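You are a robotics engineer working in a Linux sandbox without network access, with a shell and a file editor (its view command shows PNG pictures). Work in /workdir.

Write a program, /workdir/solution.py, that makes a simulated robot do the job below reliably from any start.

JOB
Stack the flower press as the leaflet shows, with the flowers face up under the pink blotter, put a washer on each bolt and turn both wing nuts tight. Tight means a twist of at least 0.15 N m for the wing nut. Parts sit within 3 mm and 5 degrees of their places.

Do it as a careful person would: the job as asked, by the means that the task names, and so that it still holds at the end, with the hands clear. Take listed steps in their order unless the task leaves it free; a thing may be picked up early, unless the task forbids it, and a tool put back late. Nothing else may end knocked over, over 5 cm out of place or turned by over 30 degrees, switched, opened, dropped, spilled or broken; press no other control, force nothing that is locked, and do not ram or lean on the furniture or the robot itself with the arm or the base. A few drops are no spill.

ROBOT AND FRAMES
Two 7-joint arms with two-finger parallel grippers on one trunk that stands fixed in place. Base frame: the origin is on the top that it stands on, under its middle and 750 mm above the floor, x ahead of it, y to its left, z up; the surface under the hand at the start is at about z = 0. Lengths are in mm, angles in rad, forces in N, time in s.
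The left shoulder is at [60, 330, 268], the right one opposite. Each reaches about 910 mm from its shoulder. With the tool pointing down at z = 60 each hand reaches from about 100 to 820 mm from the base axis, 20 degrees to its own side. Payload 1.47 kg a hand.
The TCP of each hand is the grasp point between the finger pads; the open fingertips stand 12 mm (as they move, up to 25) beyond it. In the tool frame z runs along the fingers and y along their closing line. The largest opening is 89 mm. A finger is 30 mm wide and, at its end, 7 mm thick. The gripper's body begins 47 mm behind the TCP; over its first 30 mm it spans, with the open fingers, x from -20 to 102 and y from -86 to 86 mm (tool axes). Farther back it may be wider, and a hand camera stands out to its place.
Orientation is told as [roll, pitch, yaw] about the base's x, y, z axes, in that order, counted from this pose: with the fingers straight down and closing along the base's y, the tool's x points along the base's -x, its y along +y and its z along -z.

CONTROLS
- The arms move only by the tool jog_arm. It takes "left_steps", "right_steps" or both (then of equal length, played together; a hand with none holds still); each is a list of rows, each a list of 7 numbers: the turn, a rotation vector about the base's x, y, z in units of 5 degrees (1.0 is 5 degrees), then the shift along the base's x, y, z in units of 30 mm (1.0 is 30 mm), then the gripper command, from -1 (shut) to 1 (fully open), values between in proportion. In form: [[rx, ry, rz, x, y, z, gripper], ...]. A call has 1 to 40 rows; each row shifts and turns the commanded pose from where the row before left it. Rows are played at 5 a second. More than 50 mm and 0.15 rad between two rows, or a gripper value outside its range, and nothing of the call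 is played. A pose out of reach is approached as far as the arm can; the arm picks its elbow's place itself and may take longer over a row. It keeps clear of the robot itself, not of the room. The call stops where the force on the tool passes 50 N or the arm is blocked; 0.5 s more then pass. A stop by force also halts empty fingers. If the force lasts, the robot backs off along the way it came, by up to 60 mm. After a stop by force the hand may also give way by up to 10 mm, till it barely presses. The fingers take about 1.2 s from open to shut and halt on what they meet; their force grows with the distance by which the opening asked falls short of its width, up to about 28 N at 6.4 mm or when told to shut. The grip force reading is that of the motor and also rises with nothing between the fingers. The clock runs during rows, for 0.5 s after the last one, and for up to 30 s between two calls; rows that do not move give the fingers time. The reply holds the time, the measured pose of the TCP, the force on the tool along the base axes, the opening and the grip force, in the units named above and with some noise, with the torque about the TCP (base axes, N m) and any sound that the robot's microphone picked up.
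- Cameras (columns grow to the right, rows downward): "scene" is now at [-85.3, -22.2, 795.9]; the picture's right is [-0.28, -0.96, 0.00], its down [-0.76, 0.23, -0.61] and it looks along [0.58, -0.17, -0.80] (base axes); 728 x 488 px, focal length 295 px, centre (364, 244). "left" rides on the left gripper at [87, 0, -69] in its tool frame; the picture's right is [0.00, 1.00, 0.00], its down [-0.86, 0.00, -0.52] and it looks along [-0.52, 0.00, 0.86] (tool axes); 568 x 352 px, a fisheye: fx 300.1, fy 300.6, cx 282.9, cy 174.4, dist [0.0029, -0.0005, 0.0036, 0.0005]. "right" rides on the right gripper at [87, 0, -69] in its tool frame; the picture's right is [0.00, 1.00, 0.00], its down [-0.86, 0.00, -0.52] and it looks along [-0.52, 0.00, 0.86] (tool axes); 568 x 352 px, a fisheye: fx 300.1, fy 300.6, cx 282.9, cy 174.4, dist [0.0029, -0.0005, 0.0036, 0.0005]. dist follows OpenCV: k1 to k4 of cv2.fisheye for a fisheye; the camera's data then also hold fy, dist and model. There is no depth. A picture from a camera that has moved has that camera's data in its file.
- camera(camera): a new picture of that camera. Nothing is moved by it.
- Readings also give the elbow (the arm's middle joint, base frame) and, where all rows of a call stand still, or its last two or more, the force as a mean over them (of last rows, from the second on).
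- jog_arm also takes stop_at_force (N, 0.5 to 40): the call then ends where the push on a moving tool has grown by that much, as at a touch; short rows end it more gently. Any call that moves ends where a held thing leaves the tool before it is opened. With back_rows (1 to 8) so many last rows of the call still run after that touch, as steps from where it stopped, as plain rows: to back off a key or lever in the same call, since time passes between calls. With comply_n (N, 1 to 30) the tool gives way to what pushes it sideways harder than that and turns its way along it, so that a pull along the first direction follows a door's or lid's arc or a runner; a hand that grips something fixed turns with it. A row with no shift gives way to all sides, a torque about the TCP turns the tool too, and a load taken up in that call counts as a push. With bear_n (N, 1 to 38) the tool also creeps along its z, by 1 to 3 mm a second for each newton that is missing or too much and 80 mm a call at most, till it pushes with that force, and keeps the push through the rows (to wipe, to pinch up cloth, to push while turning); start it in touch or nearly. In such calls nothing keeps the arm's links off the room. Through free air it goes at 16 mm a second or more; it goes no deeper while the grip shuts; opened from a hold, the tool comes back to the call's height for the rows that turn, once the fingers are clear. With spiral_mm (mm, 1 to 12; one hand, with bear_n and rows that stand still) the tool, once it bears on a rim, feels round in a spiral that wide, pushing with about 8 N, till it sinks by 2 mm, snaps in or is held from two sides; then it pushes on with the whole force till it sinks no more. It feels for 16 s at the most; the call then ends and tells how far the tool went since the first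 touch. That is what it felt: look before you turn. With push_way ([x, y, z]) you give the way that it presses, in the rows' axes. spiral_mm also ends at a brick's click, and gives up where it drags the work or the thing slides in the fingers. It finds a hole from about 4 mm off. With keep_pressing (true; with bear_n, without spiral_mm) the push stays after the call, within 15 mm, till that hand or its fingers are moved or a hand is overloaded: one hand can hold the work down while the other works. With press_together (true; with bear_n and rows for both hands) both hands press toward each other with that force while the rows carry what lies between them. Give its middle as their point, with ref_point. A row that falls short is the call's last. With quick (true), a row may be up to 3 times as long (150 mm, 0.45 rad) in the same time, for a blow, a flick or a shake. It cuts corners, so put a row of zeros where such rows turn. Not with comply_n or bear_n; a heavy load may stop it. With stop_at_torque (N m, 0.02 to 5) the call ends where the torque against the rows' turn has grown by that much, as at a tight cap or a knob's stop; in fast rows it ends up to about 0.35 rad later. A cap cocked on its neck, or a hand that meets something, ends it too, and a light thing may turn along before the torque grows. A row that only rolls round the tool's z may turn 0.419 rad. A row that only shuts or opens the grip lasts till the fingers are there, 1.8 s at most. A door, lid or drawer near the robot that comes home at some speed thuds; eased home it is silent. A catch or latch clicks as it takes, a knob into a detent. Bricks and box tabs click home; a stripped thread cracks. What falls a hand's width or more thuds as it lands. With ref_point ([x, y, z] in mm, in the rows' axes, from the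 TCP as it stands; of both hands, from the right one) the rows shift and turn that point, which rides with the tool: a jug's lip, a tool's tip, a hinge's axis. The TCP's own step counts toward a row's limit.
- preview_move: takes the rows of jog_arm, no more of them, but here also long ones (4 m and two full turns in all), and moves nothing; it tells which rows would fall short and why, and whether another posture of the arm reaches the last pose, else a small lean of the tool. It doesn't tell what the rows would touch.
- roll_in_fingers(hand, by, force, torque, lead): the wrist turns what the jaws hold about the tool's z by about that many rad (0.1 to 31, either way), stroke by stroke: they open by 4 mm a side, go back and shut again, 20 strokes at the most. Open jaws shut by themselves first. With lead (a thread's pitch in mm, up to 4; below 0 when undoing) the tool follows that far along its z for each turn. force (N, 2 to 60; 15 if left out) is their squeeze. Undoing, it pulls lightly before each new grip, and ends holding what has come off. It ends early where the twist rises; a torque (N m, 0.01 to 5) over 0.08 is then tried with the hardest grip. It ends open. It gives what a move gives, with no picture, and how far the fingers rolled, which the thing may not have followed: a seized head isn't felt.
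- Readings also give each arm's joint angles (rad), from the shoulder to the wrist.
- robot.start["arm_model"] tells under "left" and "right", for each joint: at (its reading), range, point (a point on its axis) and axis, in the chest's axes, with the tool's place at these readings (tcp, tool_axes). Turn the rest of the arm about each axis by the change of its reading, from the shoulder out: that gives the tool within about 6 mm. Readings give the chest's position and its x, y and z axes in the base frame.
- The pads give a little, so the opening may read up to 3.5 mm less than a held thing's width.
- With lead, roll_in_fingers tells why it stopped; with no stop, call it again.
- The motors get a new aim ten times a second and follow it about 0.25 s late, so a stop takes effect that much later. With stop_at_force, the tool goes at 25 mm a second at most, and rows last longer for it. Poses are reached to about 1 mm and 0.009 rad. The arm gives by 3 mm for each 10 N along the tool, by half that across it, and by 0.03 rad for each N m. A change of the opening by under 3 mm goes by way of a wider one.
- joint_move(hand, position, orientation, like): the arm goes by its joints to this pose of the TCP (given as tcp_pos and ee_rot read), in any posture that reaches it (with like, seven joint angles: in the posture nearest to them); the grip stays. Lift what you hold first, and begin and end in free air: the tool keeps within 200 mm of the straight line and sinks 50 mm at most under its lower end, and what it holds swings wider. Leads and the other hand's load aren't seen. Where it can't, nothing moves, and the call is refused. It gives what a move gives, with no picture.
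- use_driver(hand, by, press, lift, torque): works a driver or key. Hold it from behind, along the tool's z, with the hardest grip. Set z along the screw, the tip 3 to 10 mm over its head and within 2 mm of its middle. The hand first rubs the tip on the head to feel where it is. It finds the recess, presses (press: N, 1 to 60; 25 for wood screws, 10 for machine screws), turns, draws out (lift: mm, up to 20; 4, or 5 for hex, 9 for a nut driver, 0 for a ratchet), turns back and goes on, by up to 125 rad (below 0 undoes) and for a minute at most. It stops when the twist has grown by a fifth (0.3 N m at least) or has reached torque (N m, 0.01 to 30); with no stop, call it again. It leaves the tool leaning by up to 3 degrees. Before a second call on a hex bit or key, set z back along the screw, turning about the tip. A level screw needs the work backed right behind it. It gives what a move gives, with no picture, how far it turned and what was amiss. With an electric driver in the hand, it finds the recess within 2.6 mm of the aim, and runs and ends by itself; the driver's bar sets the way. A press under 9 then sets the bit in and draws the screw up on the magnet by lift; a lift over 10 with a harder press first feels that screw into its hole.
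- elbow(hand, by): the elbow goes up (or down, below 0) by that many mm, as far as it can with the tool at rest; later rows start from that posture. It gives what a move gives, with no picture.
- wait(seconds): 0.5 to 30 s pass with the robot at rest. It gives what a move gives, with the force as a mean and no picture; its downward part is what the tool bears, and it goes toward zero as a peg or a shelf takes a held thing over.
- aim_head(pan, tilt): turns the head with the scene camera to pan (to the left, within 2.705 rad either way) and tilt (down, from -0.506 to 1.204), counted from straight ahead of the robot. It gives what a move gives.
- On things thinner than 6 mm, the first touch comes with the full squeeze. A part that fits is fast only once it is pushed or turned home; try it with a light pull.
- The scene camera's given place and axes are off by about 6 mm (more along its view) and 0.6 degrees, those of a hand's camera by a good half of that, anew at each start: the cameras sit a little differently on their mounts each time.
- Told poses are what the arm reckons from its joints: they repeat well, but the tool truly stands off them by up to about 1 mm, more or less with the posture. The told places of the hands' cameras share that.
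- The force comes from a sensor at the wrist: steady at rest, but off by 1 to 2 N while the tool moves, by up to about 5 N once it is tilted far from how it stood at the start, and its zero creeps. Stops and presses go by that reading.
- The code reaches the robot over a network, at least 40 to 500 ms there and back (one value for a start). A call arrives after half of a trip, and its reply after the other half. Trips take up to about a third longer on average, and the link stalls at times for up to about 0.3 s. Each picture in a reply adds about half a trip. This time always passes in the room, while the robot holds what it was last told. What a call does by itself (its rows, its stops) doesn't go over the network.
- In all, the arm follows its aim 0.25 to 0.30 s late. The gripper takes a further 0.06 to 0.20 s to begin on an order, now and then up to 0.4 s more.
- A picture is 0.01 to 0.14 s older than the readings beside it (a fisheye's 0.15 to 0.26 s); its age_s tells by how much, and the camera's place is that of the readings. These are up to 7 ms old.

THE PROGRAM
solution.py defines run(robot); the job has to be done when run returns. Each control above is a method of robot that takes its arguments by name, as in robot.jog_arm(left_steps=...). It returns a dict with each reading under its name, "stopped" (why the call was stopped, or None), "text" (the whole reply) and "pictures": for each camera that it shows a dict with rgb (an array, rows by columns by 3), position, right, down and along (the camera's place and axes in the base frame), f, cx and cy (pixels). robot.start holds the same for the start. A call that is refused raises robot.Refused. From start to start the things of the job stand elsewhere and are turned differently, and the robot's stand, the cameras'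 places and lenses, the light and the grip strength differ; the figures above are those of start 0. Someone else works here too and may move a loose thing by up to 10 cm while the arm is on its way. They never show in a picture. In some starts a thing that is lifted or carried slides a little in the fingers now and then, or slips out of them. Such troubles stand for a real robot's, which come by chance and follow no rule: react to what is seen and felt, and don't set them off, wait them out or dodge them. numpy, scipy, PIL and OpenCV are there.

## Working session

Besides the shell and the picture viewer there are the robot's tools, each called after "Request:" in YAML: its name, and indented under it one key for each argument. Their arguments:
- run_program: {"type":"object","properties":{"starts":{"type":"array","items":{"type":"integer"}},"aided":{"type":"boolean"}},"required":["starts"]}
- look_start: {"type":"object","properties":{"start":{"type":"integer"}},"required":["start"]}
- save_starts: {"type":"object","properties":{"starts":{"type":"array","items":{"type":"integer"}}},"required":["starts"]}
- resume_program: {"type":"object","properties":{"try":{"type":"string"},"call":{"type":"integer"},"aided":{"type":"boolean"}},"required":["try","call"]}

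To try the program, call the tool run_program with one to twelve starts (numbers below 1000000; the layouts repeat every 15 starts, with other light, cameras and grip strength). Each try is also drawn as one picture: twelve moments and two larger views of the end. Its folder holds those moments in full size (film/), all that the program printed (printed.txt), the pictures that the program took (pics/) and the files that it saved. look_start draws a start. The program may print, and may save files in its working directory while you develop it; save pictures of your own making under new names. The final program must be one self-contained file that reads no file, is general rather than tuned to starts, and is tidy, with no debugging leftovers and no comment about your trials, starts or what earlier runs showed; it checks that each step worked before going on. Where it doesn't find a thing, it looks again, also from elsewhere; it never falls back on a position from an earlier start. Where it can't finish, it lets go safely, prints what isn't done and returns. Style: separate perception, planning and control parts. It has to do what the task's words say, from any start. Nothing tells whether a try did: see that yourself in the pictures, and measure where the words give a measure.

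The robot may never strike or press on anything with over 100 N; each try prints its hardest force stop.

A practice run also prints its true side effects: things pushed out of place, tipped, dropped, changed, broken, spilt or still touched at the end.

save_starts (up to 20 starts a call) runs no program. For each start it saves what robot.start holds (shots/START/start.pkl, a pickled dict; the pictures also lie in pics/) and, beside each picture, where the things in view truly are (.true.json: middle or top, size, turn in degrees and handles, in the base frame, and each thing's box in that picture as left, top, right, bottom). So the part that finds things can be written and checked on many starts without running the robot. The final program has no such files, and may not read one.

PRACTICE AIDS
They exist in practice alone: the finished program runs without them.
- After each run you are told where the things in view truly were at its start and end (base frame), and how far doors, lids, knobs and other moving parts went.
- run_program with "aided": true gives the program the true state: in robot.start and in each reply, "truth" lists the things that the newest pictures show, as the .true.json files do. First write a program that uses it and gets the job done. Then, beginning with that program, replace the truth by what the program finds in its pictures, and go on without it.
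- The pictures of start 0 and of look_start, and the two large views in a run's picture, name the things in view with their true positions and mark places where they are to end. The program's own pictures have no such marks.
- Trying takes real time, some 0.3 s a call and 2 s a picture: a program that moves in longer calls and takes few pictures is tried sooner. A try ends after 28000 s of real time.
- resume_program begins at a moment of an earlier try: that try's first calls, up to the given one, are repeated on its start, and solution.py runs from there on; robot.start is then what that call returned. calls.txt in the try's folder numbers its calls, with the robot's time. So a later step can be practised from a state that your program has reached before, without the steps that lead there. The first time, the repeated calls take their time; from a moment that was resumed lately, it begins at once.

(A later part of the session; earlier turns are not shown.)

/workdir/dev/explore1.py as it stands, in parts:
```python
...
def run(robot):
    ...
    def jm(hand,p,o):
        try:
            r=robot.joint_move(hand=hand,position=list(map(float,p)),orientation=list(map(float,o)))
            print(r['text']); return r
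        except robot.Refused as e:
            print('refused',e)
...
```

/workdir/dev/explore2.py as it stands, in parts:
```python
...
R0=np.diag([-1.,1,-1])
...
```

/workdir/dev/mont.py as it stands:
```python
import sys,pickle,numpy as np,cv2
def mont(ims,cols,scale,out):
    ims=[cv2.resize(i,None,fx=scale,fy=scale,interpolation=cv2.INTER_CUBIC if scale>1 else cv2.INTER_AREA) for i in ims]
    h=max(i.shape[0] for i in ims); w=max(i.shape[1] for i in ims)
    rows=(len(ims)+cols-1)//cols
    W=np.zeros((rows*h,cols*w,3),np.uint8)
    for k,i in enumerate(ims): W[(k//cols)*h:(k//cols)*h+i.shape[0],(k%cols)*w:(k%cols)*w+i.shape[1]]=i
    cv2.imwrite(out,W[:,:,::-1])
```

View /workdir/pics/m0.png

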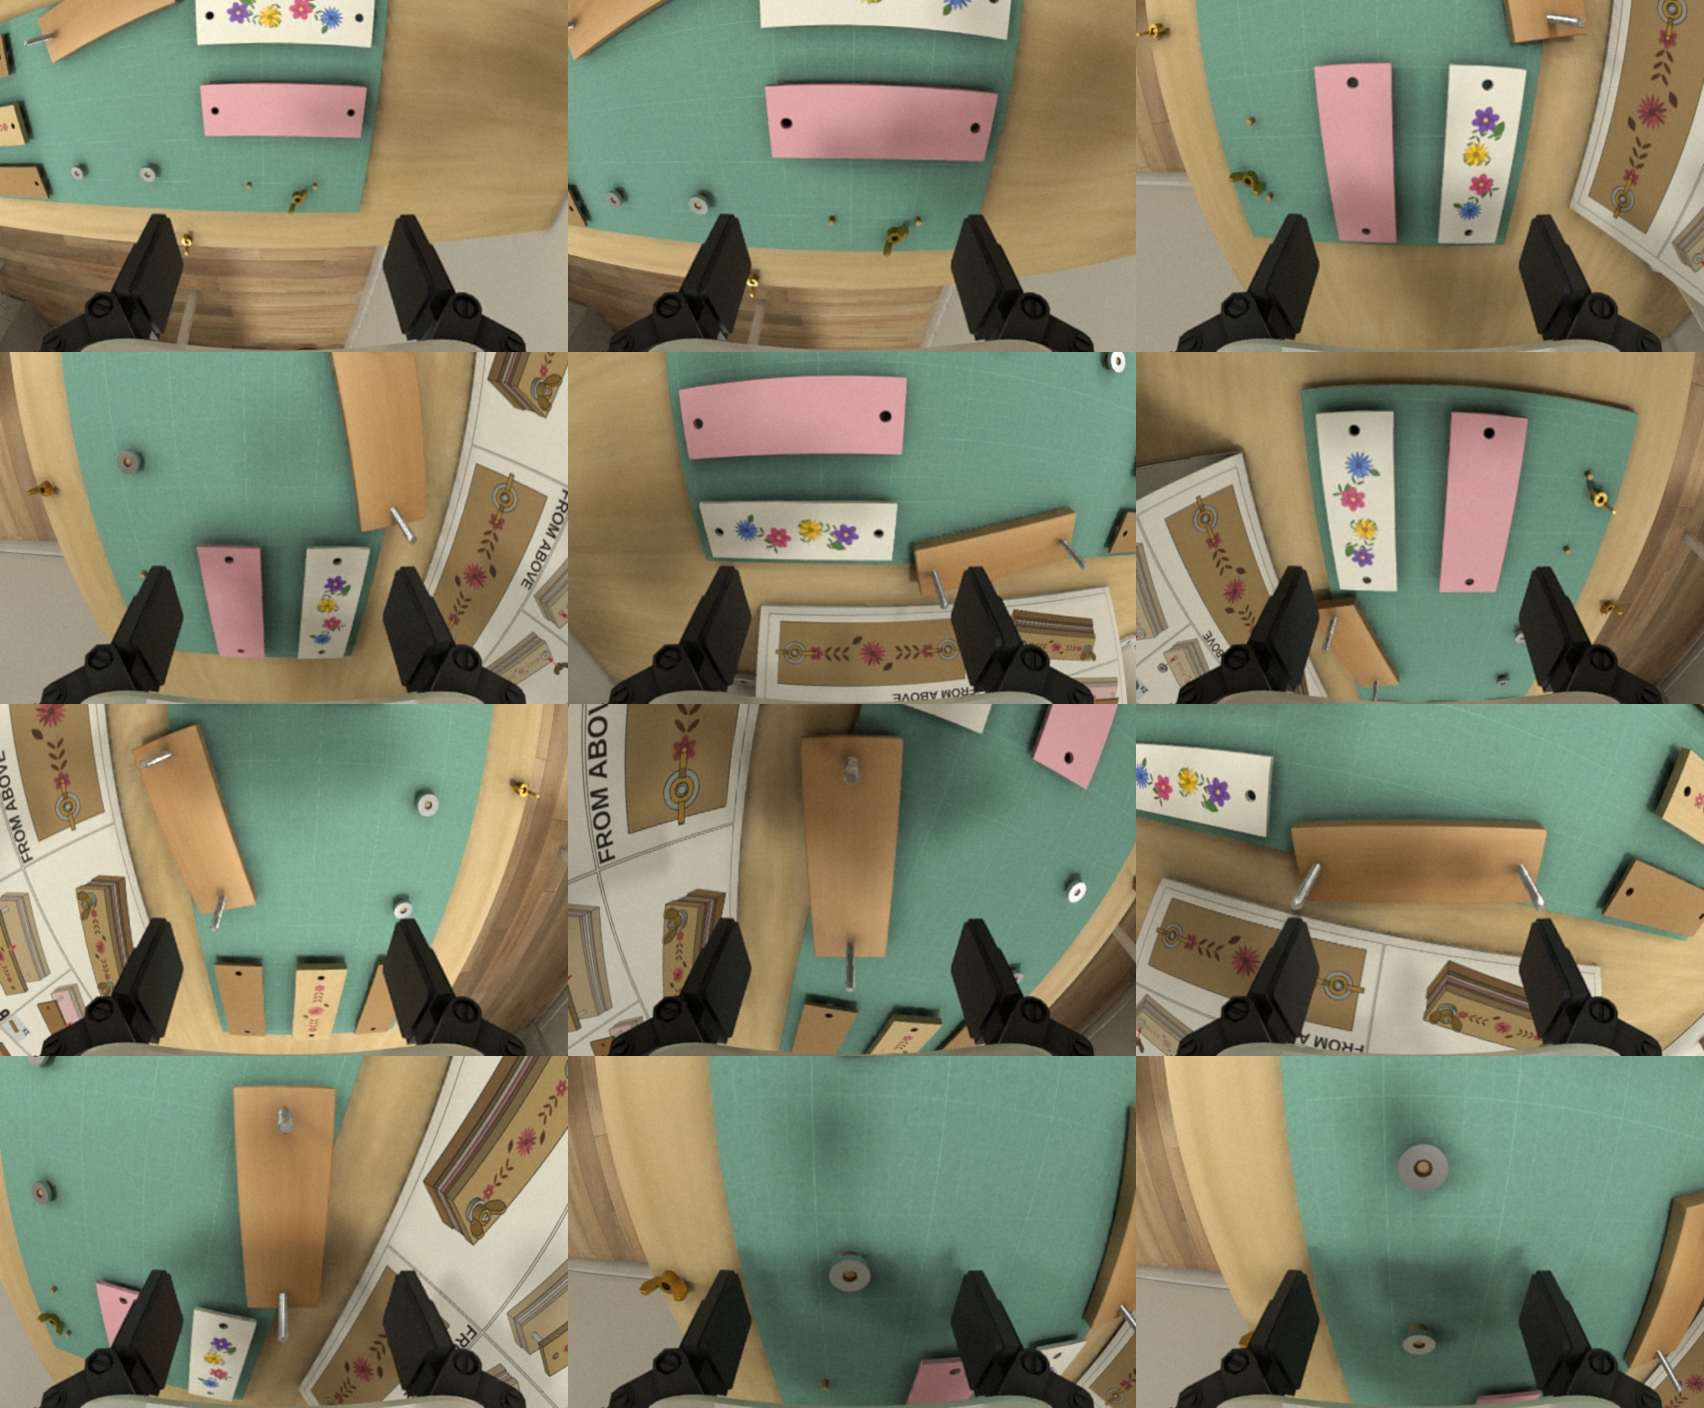

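View /workdir/pics/m1.png

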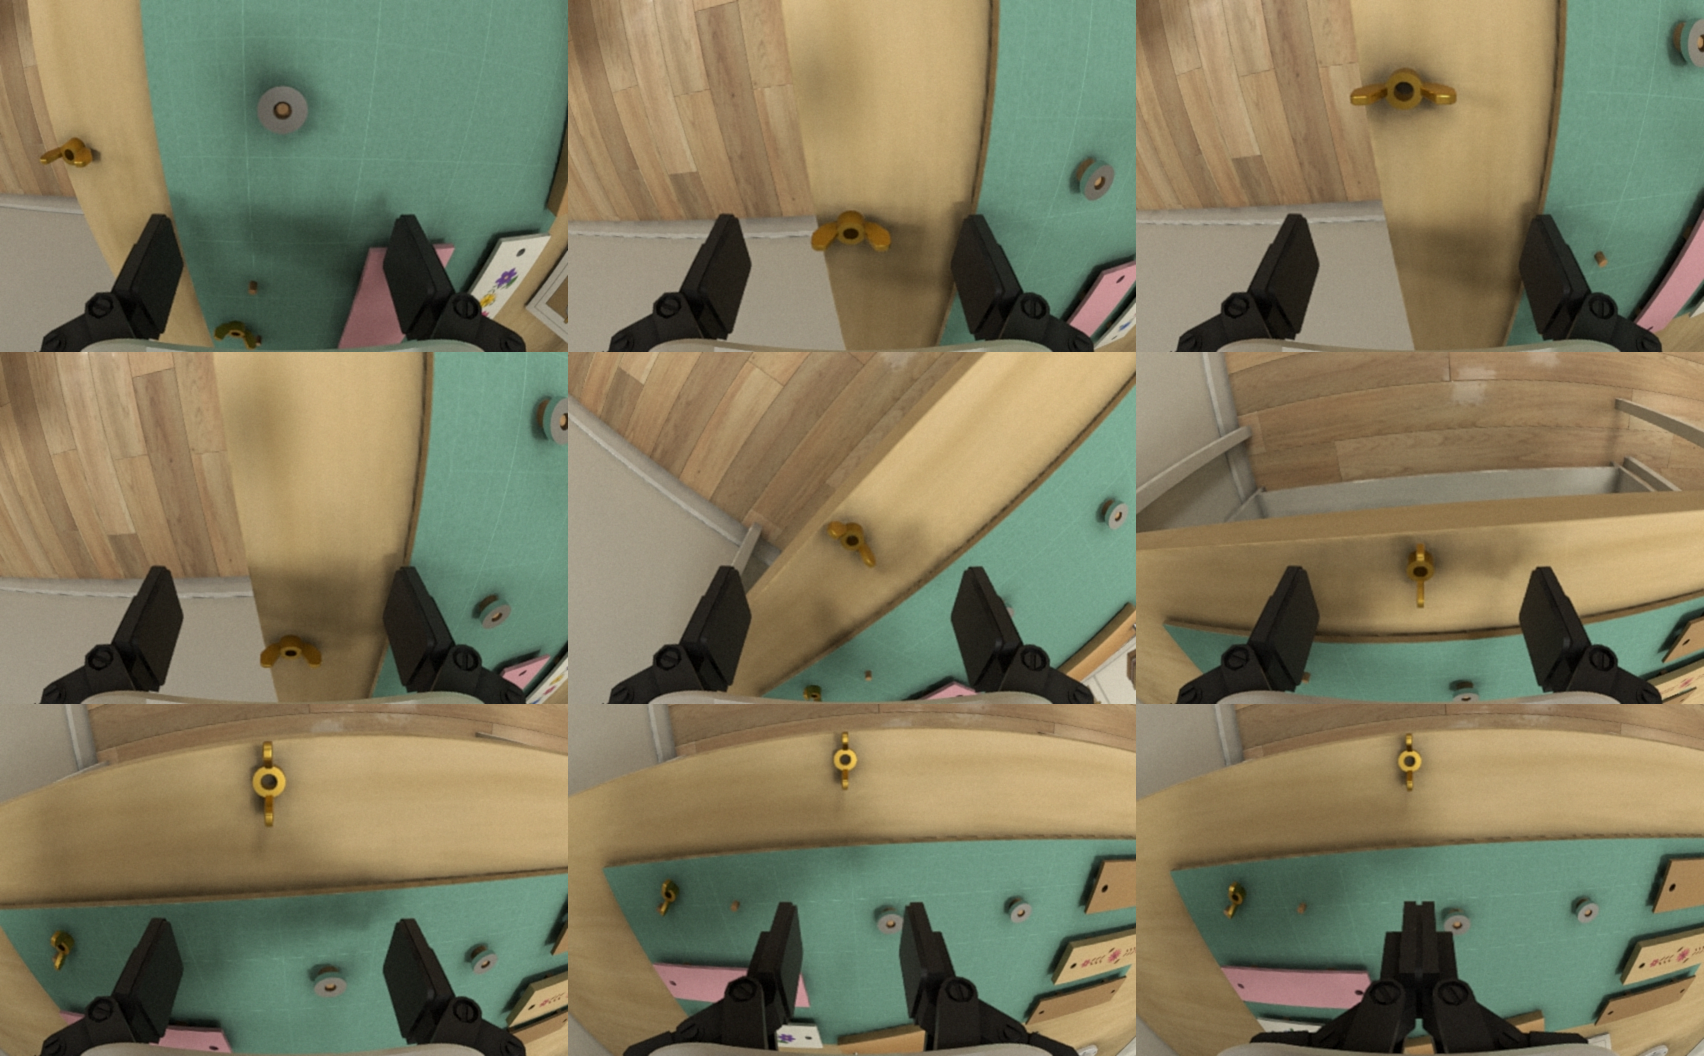

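```bash
cd /workdir; python3 -c "
import sys; sys.path.insert(0,'dev')
from mont import *
L=pickle.load(open('runs/004_start0/log.pkl','rb'))
def c(i,x,y,r=60): 
    im=cv2.copyMakeBorder(L[i][2]['rgb'],r,r,r,r,cv2.BORDER_CONSTANT)
    return im[y:y+2*r,x:x+2*r]
mont([c(13,283,232),c(14,268,92),c(15,290,300),c(17,284,222),c(18,268,80),c(10,100,230),c(7,283,64),c(7,283,262),c(8,170,185),c(9,283,262),c(10,282,220),c(12,282,110)],4,4,'pics/m0.png')
"
```

```text
(no output)
```

View /workdir/pics/m0.png

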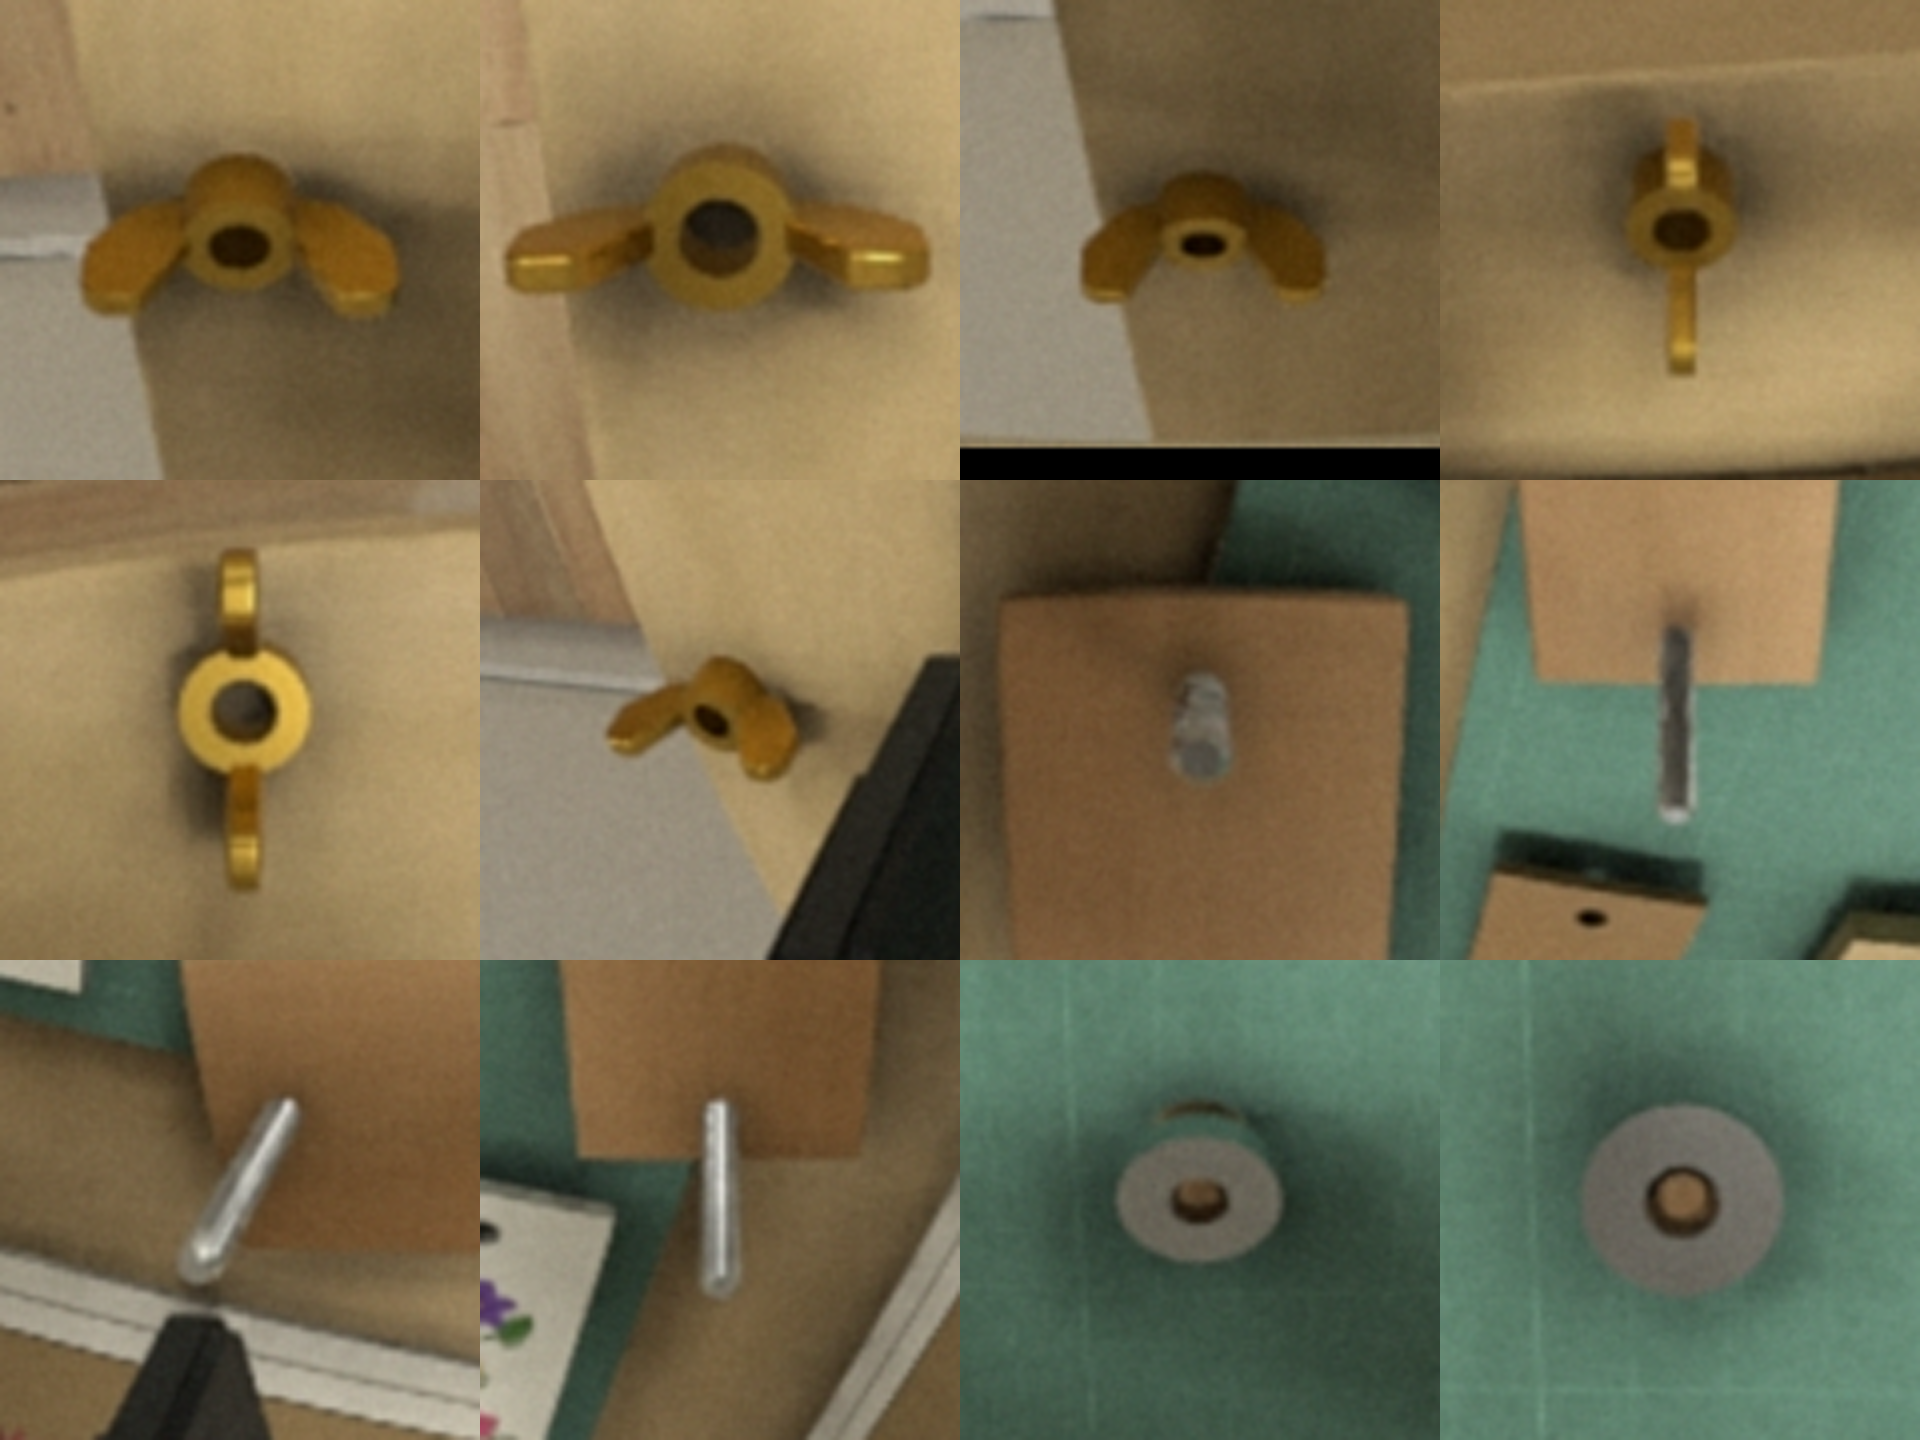

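```bash
cd /workdir; cat > dev/geo.py <<'EOF'
import numpy as np, cv2, pickle
from scipy.spatial.transform import Rotation as Rot
from scipy.optimize import least_squares
from scipy import ndimage as ndi
class V:
    def __init__(s,p):
        s.rgb=p['rgb']; s.C0=np.array(p['position'],float)
        M=np.stack([p['right'],p['down'],p['along']],1).astype(float); u,_,vt=np.linalg.svd(M); s.R0=u@vt
        s.f=np.array([p['f'],p.get('fy',p['f'])]); s.c=np.array([p['cx'],p['cy']]); s.k=p.get('dist'); s.cal=np.zeros(9)
        s.img=cv2.GaussianBlur(s.rgb.astype(np.float32),(0,0),0.7)
    def pose(s,cal=None):
        cal=s.cal if cal is None else cal
        return s.C0+s.R0@cal[:3], s.R0@Rot.from_rotvec(cal[3:6]*0.01).as_matrix()
    def proj(s,P,cal=None):
        cal=s.cal if cal is None else cal
        C,R=s.pose(cal); q=(P-C)@R
        r=np.hypot(q[...,0],q[...,1])+1e-9; th=np.arctan2(r,q[...,2]); t2=th*th;k=s.k
        td=th*(1+t2*(k[0]+t2*(k[1]+t2*(k[2]+t2*k[3]))))
        return q[...,:2]*(td/r)[...,None]*s.f*(1+0.01*cal[6])+s.c+cal[7:9]
    def ray(s,uv):
        m=(np.asarray(uv,float)-s.c-s.cal[7:9])/s.f/(1+0.01*s.cal[6]); td=np.linalg.norm(m,axis=-1)+1e-12; th=td.copy();k=s.k
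        for _ in range(5):
            t2=th*th; th=td/(1+t2*(k[0]+t2*(k[1]+t2*(k[2]+t2*k[3]))))
        d=np.concatenate([m*(np.sin(th)/td)[...,None],np.cos(th)[...,None]],-1)
        return d@s.pose()[1].T
    def onz(s,uv,z):
        d=s.ray(uv);C=s.pose()[0]; return C+d*((z-C[2])/d[...,2])[...,None]
    def sample(s,uv):
        uv=uv.astype(np.float32); return cv2.remap(s.img,uv[...,0],uv[...,1],cv2.INTER_CUBIC,borderMode=cv2.BORDER_REPLICATE)
def edges(v,P,T,rng):
    uv=v.proj(P); t=v.proj(P+T*0.1)-uv; t/=np.linalg.norm(t,axis=1,keepdims=True); n=np.stack([-t[:,1],t[:,0]],1)
    s=np.arange(-rng-1,rng+1.01,0.25)
    prof=sum(v.sample(uv[:,None]+n[:,None]*s[None,:,None]+t[:,None]*a) for a in(-.7,0,.7))/3
    g=np.linalg.norm(prof[:,4:]-prof[:,:-4],axis=2); sc=s[2:-2]
    i=np.clip(g.argmax(1),2,g.shape[1]-3); a=np.arange(len(i))
    den=g[a,i-2]-2*g[a,i]+g[a,i+2]; off=sc[i]+0.5*np.clip(0.5*(g[a,i-2]-g[a,i+2])/np.minimum(den,-1e-6),-1,1)
    H,W=v.rgb.shape[:2]
    ok=(g[a,i]>6)&(uv[:,0]>4)&(uv[:,0]<W-4)&(uv[:,1]>4)&(uv[:,1]<H-18)&(np.abs(off)<rng-0.6)
    fing=(uv[:,1]>205)&((np.abs(uv[:,0]-284)>90))
    return uv+n*off[:,None],n,ok&~fing
def rz(a): c,s=np.cos(a),np.sin(a); return np.array([[c,-s,0],[s,c,0],[0,0,1]])
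def rect(L,W,n=20):
    a=np.linspace(-.46,.46,n);b=np.linspace(-.42,.42,n//2)
    P=[[x*L,W/2*sg,0] for sg in(-1,1) for x in a]+[[L/2*sg,y*W,0] for sg in(-1,1) for y in b]
    N=[[0,sg,0] for sg in(-1,1) for x in a]+[[sg,0,0] for sg in(-1,1) for y in b]
    return np.array(P,float),np.array(N,float)
def circ(r,n=16):
    a=np.arange(n)*2*np.pi/n; N=np.stack([np.cos(a),np.sin(a),0*a],1); return N*r,N
EOF
cat > dev/ba1.py <<'EOF'
from geo import *
L=pickle.load(open('/workdir/runs/004_start0/log.pkl','rb'))
vs=[V(l[2]) for l in L]
# told camera in the tool frame
for l,v in zip(L[:4],vs):
    r=l[1]; Rt=Rot.from_euler('xyz',r['left_ee_rot']).as_matrix()@np.diag([-1,1,-1.])
    print(np.round(Rt.T@(v.C0-r['left_tcp_pos']),2), np.round(Rt.T@v.R0,4).ravel())
use=[0,1,2,3,4,5,7,9]
def model(x):
    Lh,Wh,hs,hr=x[17:21]
    out=[]
    for o in (x[9:13],x[13:17]):
        P,N=rect(Lh,Wh); c,n=circ(hr)
        P=np.vstack([P,c+[hs,0,0],c-[hs,0,0]]);N=np.vstack([N,-n,-n])
        R=rz(np.radians(o[3])); out.append((P@R.T+o[:3],N@R.T))
    return np.vstack([o[0] for o in out]),np.vstack([o[1] for o in out])
x=np.r_[np.zeros(9),453,221,20,89,367,222,20,89,148,50,62,3.5]
for free_int in (0,1):
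  for rng in ((12,8,5,3,2,2) if not free_int else (2,2)):
    P,N=model(x); T=np.cross([0,0,1],N); M=[]
    for i in use:
        v=vs[i]; v.cal=x[:9]; uv,n,ok=edges(v,P,T,rng)
        if rng<6: ok&=((v.pose()[0]-P)*N).sum(1)<0.05*(v.pose()[0][2]-20)+1000*(np.arange(len(P))%92>=60)
        else: ok&=(np.arange(len(P))%92<60)
        M.append((v,uv,n,ok))
    def res(x,per=False):
        P,_=model(x); r=[((v.proj(P,x[:9])-uv)*n).sum(1)[ok] for v,uv,n,ok in M]
        if per: return r
        return np.concatenate(r+[x[:3]/30,x[3:6]/3,x[6:9]*(0.01 if free_int else 1000),(x[17:21]-[148,50,62,3.5])*(0.01 if rng<6 else 10)])
    x=least_squares(res,x,loss='cauchy',f_scale=max(0.3,rng/4)).x
    print(rng,np.round(x,2).tolist(),[round(float(np.median(np.abs(r))),2) for r in res(x,True) if len(r)])
pickle.dump(x,open('x004.pkl','wb'))
EOF
cd dev; python3 ba1.py
```

```text
[ 87.3   0.1 -69. ] [ 0.0026 -0.8551 -0.5185  1.      0.0022  0.0014 -0.     -0.5185  0.8551]
[ 87.    0.4 -68.5] [ 1.900e-03 -8.551e-01 -5.185e-01  1.000e+00  1.300e-03  1.600e-03
 -7.000e-04 -5.185e-01  8.551e-01]
[ 86.6    0.55 -68.9 ] [ 1.200e-03 -8.561e-01 -5.168e-01  1.000e+00  1.300e-03  1.000e-04
  6.000e-04 -5.168e-01  8.561e-01]
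[ 86.87   0.65 -68.71] [ 1.400e-03 -8.558e-01 -5.173e-01  1.000e+00  1.500e-03  2.000e-04
  6.000e-04 -5.173e-01  8.558e-01]
12 [0.88, -9.13, 15.46, -0.69, -0.48, 0.01, 0.0, 0.0, -0.0, 453.33, 220.64, -5.03, 89.13, 367.36, 221.9, -5.28, 89.1, 148.19, 50.17, 62.0, 3.5] [0.28, 0.65, 0.18, 0.23, 0.15, 0.39, 0.23, 0.09]
8 [0.79, -7.14, 12.03, -0.71, -0.43, 0.0, 0.0, 0.0, -0.0, 453.34, 220.67, -1.22, 89.17, 367.31, 221.93, -1.44, 89.11, 148.35, 50.22, 62.0, 3.5] [0.23, 0.65, 0.17, 0.24, 0.16, 0.35, 0.25, 0.1]
5 [0.49, -9.81, 16.29, -0.7, -0.29, -0.02, 0.0, -0.0, -0.0, 453.35, 220.66, -6.31, 89.19, 367.23, 221.83, -6.38, 89.2, 148.3, 50.23, 62.11, 3.41] [0.2, 0.48, 0.15, 0.26, 0.18, 0.24, 0.29, 0.12]
3 [0.54, -9.68, 16.29, -0.66, -0.31, -0.03, 0.0, -0.0, -0.0, 453.33, 220.65, -6.23, 89.19, 367.2, 221.82, -6.31, 89.21, 148.29, 50.18, 62.1, 3.42] [0.18, 0.53, 0.12, 0.21, 0.16, 0.22, 0.24, 0.1]
2 [0.58, -8.47, 14.58, -0.62, -0.32, -0.04, 0.0, -0.0, -0.0, 453.28, 220.64, -4.08, 89.19, 367.17, 221.81, -4.2, 89.21, 148.26, 50.1, 62.07, 3.42] [0.13, 0.66, 0.12, 0.2, 0.14, 0.17, 0.16, 0.07]
2 [0.57, -7.97, 13.72, -0.63, -0.32, -0.03, 0.0, -0.0, -0.0, 453.28, 220.64, -3.09, 89.19, 367.16, 221.81, -3.2, 89.21, 148.25, 50.09, 62.07, 3.42] [0.13, 0.63, 0.12, 0.19, 0.16, 0.16, 0.15, 0.08]
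2 [0.5, -20.86, 31.42, 0.25, -0.13, -0.02, 0.95, 0.5, -3.49, 453.43, 220.64, -26.71, 89.26, 367.22, 221.79, -26.75, 89.22, 148.42, 50.2, 62.18, 3.41] [0.13, 0.37, 0.14, 0.21, 0.18, 0.2, 0.26, 0.1]
2 [0.51, -20.38, 30.66, 0.23, -0.12, -0.03, 0.94, 0.55, -3.41, 453.43, 220.64, -25.79, 89.26, 367.22, 221.78, -25.83, 89.22, 148.42, 50.2, 62.18, 3.41] [0.13, 0.38, 0.14, 0.21, 0.18, 0.21, 0.24, 0.1]
```

```bash
cd /workdir; cat > dev/xlib.py <<'EOF'
import numpy as np, cv2, pickle
from scipy.spatial.transform import Rotation as Rot
class X:
    def __init__(s,robot):
        s.robot=robot; s.r=robot.start; s.LOG=[]
        s.cmd={h:(np.array(s.r[h+'_tcp_pos'],float),Rot.from_euler('xyz',s.r[h+'_ee_rot'])) for h in('left','right')}
        s.g={h:s.r[h+'_width']/44.5-1 for h in('left','right')}
    def sync(s,h): s.cmd[h]=(np.array(s.r[h+'_tcp_pos'],float),Rot.from_euler('xyz',s.r[h+'_ee_rot']))
    def show(s,h,tag=''):
        r=s.r; extra=[l for l in r['text'].split('\n') if not l.startswith(('left_','right_','time_s','chest','head','left joints','right joints'))]
        print(tag,h[0],r['time_s'],r[h+'_tcp_pos'],r[h+'_ee_rot'],'w',r[h+'_width'],r[h+'_grip_force'],'F',r[h+'_ft_force'],r[h+'_torque'],r['stopped'] or '',extra or '')
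    def go(s,h,p,yaw,w=None,pitch=0,roll=0,step=30,still=1,tag='',**kw):
        p0,r0=s.cmd[h]
        if w is not None: s.g[h]=w/44.5-1
        g=float(np.clip(s.g[h],-1,1))
        r1=Rot.from_euler('xyz',[np.radians(roll),np.radians(pitch),np.radians(yaw)])
        d=np.array(p)-p0; w=(r1*r0.inv()).as_rotvec()
        n=int(min(40-still,max(1,np.ceil(np.linalg.norm(d)/step),np.ceil(np.linalg.norm(w)/0.14))))
        rows=[list(w/n/np.radians(5))+list(d/n/30)+[g]]*n+[[0,0,0,0,0,0,g]]*still
        s.r=s.robot.jog_arm(**{h+'_steps':rows},**kw)
        s.cmd[h]=(np.array(p,float),r1)
        s.show(h,tag+str(np.round(p,2).tolist()))
        if s.r['stopped']: s.sync(h)
    def wait(s,h,t=0.5):
        s.r=s.robot.wait(seconds=t); s.show(h,'wait')
    def cam(s,c):
        r=s.robot.camera(camera=c); s.LOG.append((c,{k:v for k,v in s.r.items() if k!='pictures'},r['pictures'][c],r.get('truth')))
        print('  pic',len(s.LOG)-1,r['pictures'][c]['position']); return r
    def save(s): pickle.dump(s.LOG,open('log.pkl','wb'))
EOF
cat > dev/e3.py <<'EOF'
def run(robot):
    x=X(robot); h='left'
    x.go('right',[450,-400,300],0)
    x.go(h,[410,215,110],90); x.cam(h); x.cam(h); x.wait(h); x.cam(h); x.wait(h,2); x.cam(h)
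    for d in ([.3,0],[.6,0],[.9,0],[.6,0],[.3,0],[0,0],[0,.3],[0,.6],[0,.9],[0,.6],[0,.3],[0,0]):
        x.go(h,[410+d[0],215+d[1],110],90); x.cam(h)
    for w in (89,60,50,30,18,3):
        x.go(h,[440,70,45],90,w=w)
        x.go(h,[440,70,15],90,step=1.5,stop_at_force=3,still=0,tag='touch')
        x.wait(h)
        p=x.cmd[h][0]
        x.go(h,p+[0,0,8],90)
    x.go(h,[453.3,220.6,80],89.2,w=64)
    x.go(h,[453.3,220.6,37],89.2); x.cam(h)
    for w in (54,50,49,48,47):
        x.go(h,[453.3,220.6,37],89.2,w=w,still=3)
    x.cam(h)
    x.go(h,[453.3,220.6,80],89.2,step=10); x.cam(h)
    x.go(h,[453.3,220.6,37.5],89.2,step=10)
    x.go(h,[453.3,220.6,37.5],89.2,w=64,still=3)
    x.go(h,[453.3,220.6,110],89.2); x.cam(h)
    x.save()
EOF
cat dev/xlib.py dev/e3.py > solution.py
```

```text
(no output)
```

Request:
run_program:
  starts: [0]

```text
start 0: the program ran to its end; ended at 78 s after 71 calls; force stops 0; side effects: none; picture: runs/005_start0/film.png
truly, at the start (base frame, mm): flower press base middle [344.0, 52.0, 35.0], turned -76.0 degrees; corrugated spacer middle [534.0, -170.0, 18.0], turned 89.0 degrees; flower blotter middle [367.0, 222.0, 18.0], turned 89.0 degrees; plain blotter middle [453.0, 221.0, 18.0], turned 89.0 degrees; corrugated spacer middle [362.0, -168.0, 18.0], turned 89.0 degrees; flower press top middle [448.0, -169.0, 21.0], turned 89.0 degrees; thick washer middle [520.0, -25.0, 17.0], turned 89.0 degrees; thick washer middle [521.0, 75.0, 17.0], turned 89.0 degrees; wing nut middle [554.0, 236.0, 17.0], turned -30.0 degrees; wing nut middle [630.0, 97.0, 9.0], turned 175.0 degrees; pressing board middle [450.0, 26.0, 9.0], turned 89.0 degrees; press leaflet middle [175.0, 60.0, 133.0], turned 90.0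 degrees
truly, at the end (base frame, mm): flower press base middle [344.0, 52.0, 35.0], turned -76.0 degrees; corrugated spacer middle [534.0, -170.0, 18.0], turned 89.0 degrees; flower blotter middle [367.0, 222.0, 18.0], turned 89.0 degrees; plain blotter middle [453.0, 221.0, 18.0], turned 89.0 degrees; corrugated spacer middle [362.0, -168.0, 18.0], turned 89.0 degrees; flower press top middle [448.0, -169.0, 21.0], turned 89.0 degrees; thick washer middle [520.0, -25.0, 17.0], turned 89.0 degrees; thick washer middle [521.0, 75.0, 17.0], turned 89.0 degrees; wing nut middle [554.0, 236.0, 17.0], turned -30.0 degrees; wing nut middle [630.0, 97.0, 9.0], turned 175.0 degrees; pressing board middle [450.0, 26.0, 9.0], turned 89.0 degrees; press leaflet middle [175.0, 60.0, 133.0], turned 90.0 degrees; white divider middle [245.0, -680.0, 29.0], turned 180.0 degrees
now lies on the row's line, as far along as the tool got"]
wait l 53.1 [440.0, 70.4, 33.2] [0.0, -0.002, 1.578] w 17.9 0.0 F [0.0, -0.2, 0.6] [0.01, 0.0, 0.0]  
[440.0, 70.4, 41.1] l 54.1 [439.7, 70.5, 41.3] [0.0, 0.0, 1.569] w 17.9 0.1 F [0.0, -0.1, 0.0] [0.01, 0.0, 0.0]  
[440, 70, 45] l 55.1 [440.1, 69.3, 45.7] [0.0, 0.0, 1.569] w 3.8 0.1 F [0.1, -0.3, 0.3] [0.05, 0.01, 0.0]  
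touch[440, 70, 15] l 57.8 [440.4, 69.7, 32.6] [0.0, 0.0, 1.569] w 0.0 0.0 F [0.2, 0.0, 0.1] [0.0, 0.02, 0.01] stopped in row 11 (left hand): the force on the tool changed by as much as was asked; the commanded pose now lies on the row's line, as far along as the tool got ["stopped in row 11 (left hand): the force on the tool changed by as much as was asked; the commanded pose now lies on the row's line, as far along as the tool got"]
wait l 58.9 [440.4, 69.7, 32.8] [0.0, 0.0, 1.569] w 3.2 0.0 F [0.0, -0.4, 0.1] [0.05, -0.01, 0.01]  
[440.4, 69.7, 40.6] l 59.9 [439.8, 69.7, 40.7] [0.0, 0.0, 1.569] w 3.5 0.0 F [0.3, -0.4, -0.1] [0.06, 0.05, 0.01]  
[453.3, 220.6, 80.0] l 61.9 [453.3, 220.4, 80.3] [0.005, 0.005, 1.557] w 64.0 0.1 F [0.0, 0.0, 0.0] [0.0, 0.0, 0.0]  
[453.3, 220.6, 37.0] l 63.1 [453.7, 220.0, 37.1] [0.005, 0.005, 1.557] w 64.0 0.1 F [0.1, -0.1, 0.2] [0.01, 0.01, 0.01]  
  pic 16 [452.3 133.8 106.4]
[453.3, 220.6, 37.0] l 65.0 [453.6, 220.0, 37.1] [0.005, 0.005, 1.557] w 54.1 0.2 F [0.1, -0.2, 0.2] [0.03, 0.01, 0.01]  
[453.3, 220.6, 37.0] l 66.6 [453.7, 220.0, 37.1] [0.005, 0.005, 1.557] w 49.9 0.1 F [-0.2, -0.3, 0.2] [0.04, -0.04, 0.01]  
[453.3, 220.6, 37.0] l 68.0 [453.7, 220.0, 37.0] [0.005, 0.005, 1.557] w 49.9 2.2 F [-0.3, 0.0, 0.1] [0.01, -0.04, 0.01]  
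[453.3, 220.6, 37.0] l 69.6 [453.7, 220.0, 37.1] [0.005, 0.005, 1.557] w 49.9 7.6 F [-0.2, 0.0, 0.4] [0.0, -0.01, 0.01]  
[453.3, 220.6, 37.0] l 71.0 [453.7, 220.0, 37.1] [0.005, 0.005, 1.557] w 49.9 10.9 F [-0.3, -0.2, 0.4] [0.04, -0.03, 0.01]  
  pic 17 [452.3 133.8 106.4]
[453.3, 220.6, 80.0] l 72.9 [452.9, 220.0, 80.6] [0.005, 0.005, 1.557] w 49.9 10.9 F [-0.1, -0.3, 0.1] [0.03, -0.02, 0.01]  
  pic 18 [451.8 133.8 149.6]
[453.3, 220.6, 37.5] l 74.8 [453.3, 220.2, 37.4] [0.0, 0.005, 1.557] w 49.9 10.5 F [-0.1, -0.1, 0.3] [0.02, -0.02, 0.01]  
[453.3, 220.6, 37.5] l 76.6 [453.3, 220.2, 37.4] [0.0, 0.005, 1.557] w 64.3 0.0 F [0.0, 0.0, 0.4] [0.0, 0.0, 0.01]  
[453.3, 220.6, 110.0] l 78.0 [453.1, 220.2, 110.5] [-0.002, 0.005, 1.557] w 64.3 0.1 F [0.1, -0.4, 0.0] [0.05, 0.01, 0.01]  
  pic 19 [451.3 133.8 179.8]
```

```bash
cd /workdir; head -62 runs/005*/printed.txt
```

```text
[450, -400, 300] r 1.8 [449.5, -400.0, 300.7] [0.0, -0.002, 0.0] w 89.0 0.0 F [0.0, 0.0, 0.2] [0.0, 0.0, 0.0]  
[410, 215, 110] l 5.0 [410.5, 214.5, 110.0] [-0.002, -0.004, 1.567] w 89.0 0.2 F [0.2, -0.1, 0.0] [0.01, 0.03, 0.01]  
  pic 0 [409.7 127.5 178.3]
  pic 1 [409.7 127.6 178.3]
wait l 6.2 [410.5, 214.6, 110.1] [-0.002, -0.004, 1.567] w 89.0 0.0 F [0.1, 0.1, -0.2] [-0.01, 0.01, 0.0]  
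  pic 2 [409.7 127.6 178.5]
wait l 8.9 [410.5, 214.6, 110.1] [-0.002, -0.004, 1.567] w 89.0 0.0 F [0.4, 0.0, -0.1] [0.0, 0.05, 0.0]  
  pic 3 [409.7 127.6 178.5]
[410.3, 215.0, 110.0] l 10.0 [410.5, 214.6, 110.1] [-0.002, -0.004, 1.567] w 89.0 0.1 F [0.1, 0.1, -0.1] [-0.02, 0.01, 0.01]  
  pic 4 [409.7 127.6 178.5]
[410.6, 215.0, 110.0] l 11.1 [410.5, 214.6, 110.1] [-0.002, -0.004, 1.567] w 89.0 0.1 F [0.1, 0.0, -0.2] [-0.01, 0.02, 0.0]  
  pic 5 [409.7 127.6 178.5]
[410.9, 215.0, 110.0] l 12.2 [411.6, 214.5, 109.8] [-0.002, -0.004, 1.567] w 89.0 0.1 F [0.1, 0.1, -0.1] [-0.03, 0.0, 0.0]  
  pic 6 [410.5 127.5 178.3]
[410.6, 215.0, 110.0] l 13.3 [411.6, 214.5, 109.8] [-0.002, -0.004, 1.567] w 89.0 0.1 F [-0.1, 0.0, -0.2] [-0.01, -0.02, 0.0]  
  pic 7 [410.4 127.5 178.3]
[410.3, 215.0, 110.0] l 14.4 [410.5, 214.6, 109.6] [-0.002, -0.004, 1.567] w 89.0 0.1 F [-0.1, -0.3, -0.1] [0.03, -0.02, 0.0]  
  pic 8 [409.5 127.5 178.2]
[410, 215, 110] l 15.5 [410.6, 214.6, 109.7] [-0.002, -0.004, 1.567] w 89.0 0.1 F [0.1, 0.0, -0.1] [0.0, 0.01, 0.0]  
  pic 9 [409.6 127.6 178.3]
[410.0, 215.3, 110.0] l 16.6 [410.6, 214.6, 109.7] [-0.002, -0.004, 1.567] w 89.0 0.1 F [0.2, -0.2, 0.0] [0.02, 0.02, 0.0]  
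  pic 10 [409.6 127.6 178.3]
[410.0, 215.6, 110.0] l 17.7 [410.6, 214.6, 109.7] [-0.002, -0.004, 1.567] w 89.0 0.0 F [-0.1, -0.2, 0.0] [0.01, -0.02, 0.0]  
  pic 11 [409.6 127.6 178.3]
[410.0, 215.9, 110.0] l 18.8 [410.9, 215.4, 109.7] [-0.002, -0.002, 1.567] w 89.0 0.0 F [-0.2, -0.1, -0.1] [0.01, -0.04, 0.0]  
  pic 12 [410.  128.7 178.2]
[410.0, 215.6, 110.0] l 19.9 [410.9, 215.4, 109.7] [-0.002, -0.004, 1.567] w 89.0 0.0 F [-0.4, 0.0, 0.2] [0.0, -0.06, 0.0]  
  pic 13 [410.  128.7 178.2]
[410.0, 215.3, 110.0] l 21.0 [410.7, 214.7, 109.8] [-0.002, -0.004, 1.567] w 89.0 0.1 F [-0.2, -0.4, 0.0] [0.06, -0.03, 0.0]  
  pic 14 [409.5 127.7 178.2]
[410, 215, 110] l 22.1 [410.7, 214.7, 109.8] [-0.002, -0.004, 1.567] w 89.0 0.0 F [-0.1, -0.2, -0.1] [0.03, -0.03, 0.0]  
  pic 15 [409.5 127.8 178.3]
[440, 70, 45] l 24.2 [440.3, 69.3, 45.0] [-0.002, -0.002, 1.569] w 89.0 0.1 F [0.0, -0.2, 0.0] [0.03, 0.0, 0.01]  
touch[440, 70, 15] l 28.5 [440.9, 69.4, 20.3] [0.0, -0.002, 1.569] w 89.0 0.1 F [-0.4, -0.3, 0.5] [0.06, -0.02, -0.01] stopped in row 19 (left hand): the force on the tool changed by as much as was asked; the commanded pose now lies on the row's line, as far along as the tool got ["stopped in row 19 (left hand): the force on the tool changed by as much as was asked; the commanded pose now lies on the row's line, as far along as the tool got"]
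wait l 29.6 [440.9, 69.5, 20.3] [-0.002, -0.002, 1.569] w 89.0 0.0 F [-0.4, -0.5, 0.3] [0.06, -0.04, 0.0]  
[440.9, 69.4, 28.3] l 30.6 [440.5, 69.6, 27.6] [-0.002, 0.0, 1.569] w 89.0 0.0 F [-0.3, -0.2, 0.0] [0.02, -0.05, 0.0]  
[440, 70, 45] l 31.6 [439.6, 69.7, 45.0] [-0.002, -0.002, 1.569] w 60.2 0.0 F [-0.3, -0.3, -0.2] [0.04, -0.05, 0.0]  
touch[440, 70, 15] l 34.7 [439.5, 70.1, 29.1] [-0.002, 0.0, 1.569] w 60.2 0.0 F [0.1, -0.2, 0.4] [0.02, 0.02, 0.01] stopped in row 13 (left hand): the force on the tool changed by as much as was asked; the commanded pose now lies on the row's line, as far along as the tool got ["stopped in row 13 (left hand): the force on the tool changed by as much as was asked; the commanded pose now lies on the row's line, as far along as the tool got"]
wait l 35.7 [439.5, 70.1, 29.1] [-0.002, 0.0, 1.569] w 60.2 0.3 F [-0.2, -0.4, 0.2] [0.04, -0.02, 0.01]  
[439.5, 70.1, 37.1] l 36.8 [439.1, 70.2, 36.7] [-0.002, 0.0, 1.569] w 60.2 0.1 F [0.0, -0.2, 0.0] [0.02, -0.01, 0.0]  
[440, 70, 45] l 37.8 [439.4, 70.3, 45.0] [-0.001, 0.0, 1.578] w 49.9 0.0 F [0.3, -0.2, -0.2] [0.02, 0.04, 0.0]  
touch[440, 70, 15] l 40.7 [440.5, 69.9, 30.9] [0.0, -0.001, 1.58] w 49.9 0.0 F [0.5, 0.1, 0.9] [-0.01, 0.06, 0.01] stopped in row 12 (left hand): the force on the tool changed by as much as was asked; the commanded pose now lies on the row's line, as far along as the tool got ["stopped in row 12 (left hand): the force on the tool changed by as much as was asked; the commanded pose now lies on the row's line, as far along as the tool got"]
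wait l 41.8 [440.4, 69.9, 30.9] [-0.001, 0.0, 1.578] w 49.9 0.0 F [0.3, 0.0, 0.8] [0.01, 0.03, 0.01]  
[440.5, 69.9, 38.9] l 42.8 [440.1, 69.9, 39.0] [-0.002, 0.0, 1.569] w 49.9 0.0 F [0.2, 0.1, 0.0] [-0.01, 0.03, 0.0]  
[440, 70, 45] l 43.8 [440.0, 70.0, 44.8] [-0.002, 0.0, 1.56] w 30.1 0.1 F [0.1, -0.1, 0.0] [0.01, 0.01, 0.01]  
touch[440, 70, 15] l 46.4 [439.7, 70.1, 32.9] [0.0, 0.0, 1.56] w 30.1 0.0 F [-0.2, 0.0, 0.6] [0.0, -0.01, 0.0] stopped in row 10 (left hand): the force on the tool changed by as much as was asked; the commanded pose now lies on the row's line, as far along as the tool got ["stopped in row 10 (left hand): the force on the tool changed by as much as was asked; the commanded pose now lies on the row's line, as far along as the tool got"]
wait l 47.5 [439.7, 70.1, 32.9] [0.0, 0.0, 1.56] w 30.1 0.0 F [0.3, 0.1, 0.3] [-0.01, 0.04, 0.01]  
[439.7, 70.1, 40.9] l 48.5 [439.3, 70.2, 40.9] [0.002, 0.007, 1.578] w 30.1 0.1 F [-0.2, -0.1, -0.4] [0.01, -0.04, 0.0]  
[440, 70, 45] l 49.5 [440.4, 69.9, 44.9] [0.0, -0.002, 1.578] w 17.9 0.1 F [-0.1, 0.2, -0.2] [-0.03, -0.02, 0.0]  
touch[440, 70, 15] l 52.0 [440.0, 70.4, 33.1] [0.0, 0.0, 1.578] w 17.9 0.1 F [-0.1, 0.1, 0.9] [-0.03, -0.02, 0.0] stopped in row 10 (left hand): the force on the tool changed by as much as was asked; the commanded pose now lies on the row's line, as far along as the tool got ["stopped in row 10 (left hand): the force on the tool changed by as much as was asked; the commanded pose now lies on the row's line, as far along as the tool got"]
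wait l 53.1 [440.0, 70.4, 33.2] [0.0, -0.002, 1.578] w 17.9 0.0 F [0.0, -0.2, 0.6] [0.01, 0.0, 0.0]  
[440.0, 70.4, 41.1] l 54.1 [439.7, 70.5, 41.3] [0.0, 0.0, 1.569] w 17.9 0.1 F [0.0, -0.1, 0.0] [0.01, 0.0, 0.0]  
[440, 70, 45] l 55.1 [440.1, 69.3, 45.7] [0.0, 0.0, 1.569] w 3.8 0.1 F [0.1, -0.3, 0.3] [0.05, 0.01, 0.0]  
touch[440, 70, 15] l 57.8 [440.4, 69.7, 32.6] [0.0, 0.0, 1.569] w 0.0 0.0 F [0.2, 0.0, 0.1] [0.0, 0.02, 0.01] stopped in row 11 (left hand): the force on the tool changed by as much as was asked; the commanded pose now lies on the row's line, as far along as the tool got ["stopped in row 11 (left hand): the force on the tool changed by as much as was asked; the commanded pose now lies on the row's line, as far along as the tool got"]
wait l 58.9 [440.4, 69.7, 32.8] [0.0, 0.0, 1.569] w 3.2 0.0 F [0.0, -0.4, 0.1] [0.05, -0.01, 0.01]  
[440.4, 69.7, 40.6] l 59.9 [439.8, 69.7, 40.7] [0.0, 0.0, 1.569] w 3.5 0.0 F [0.3, -0.4, -0.1] [0.06, 0.05, 0.01]  
[453.3, 220.6, 80.0] l 61.9 [453.3, 220.4, 80.3] [0.005, 0.005, 1.557] w 64.0 0.1 F [0.0, 0.0, 0.0] [0.0, 0.0, 0.0]  
[453.3, 220.6, 37.0] l 63.1 [453.7, 220.0, 37.1] [0.005, 0.005, 1.557] w 64.0 0.1 F [0.1, -0.1, 0.2] [0.01, 0.01, 0.01]  
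  pic 16 [452.3 133.8 106.4]
[453.3, 220.6, 37.0] l 65.0 [453.6, 220.0, 37.1] [0.005, 0.005, 1.557] w 54.1 0.2 F [0.1, -0.2, 0.2] [0.03, 0.01, 0.01]  
[453.3, 220.6, 37.0] l 66.6 [453.7, 220.0, 37.1] [0.005, 0.005, 1.557] w 49.9 0.1 F [-0.2, -0.3, 0.2] [0.04, -0.04, 0.01]  
[453.3, 220.6, 37.0] l 68.0 [453.7, 220.0, 37.0] [0.005, 0.005, 1.557] w 49.9 2.2 F [-0.3, 0.0, 0.1] [0.01, -0.04, 0.01]  
```

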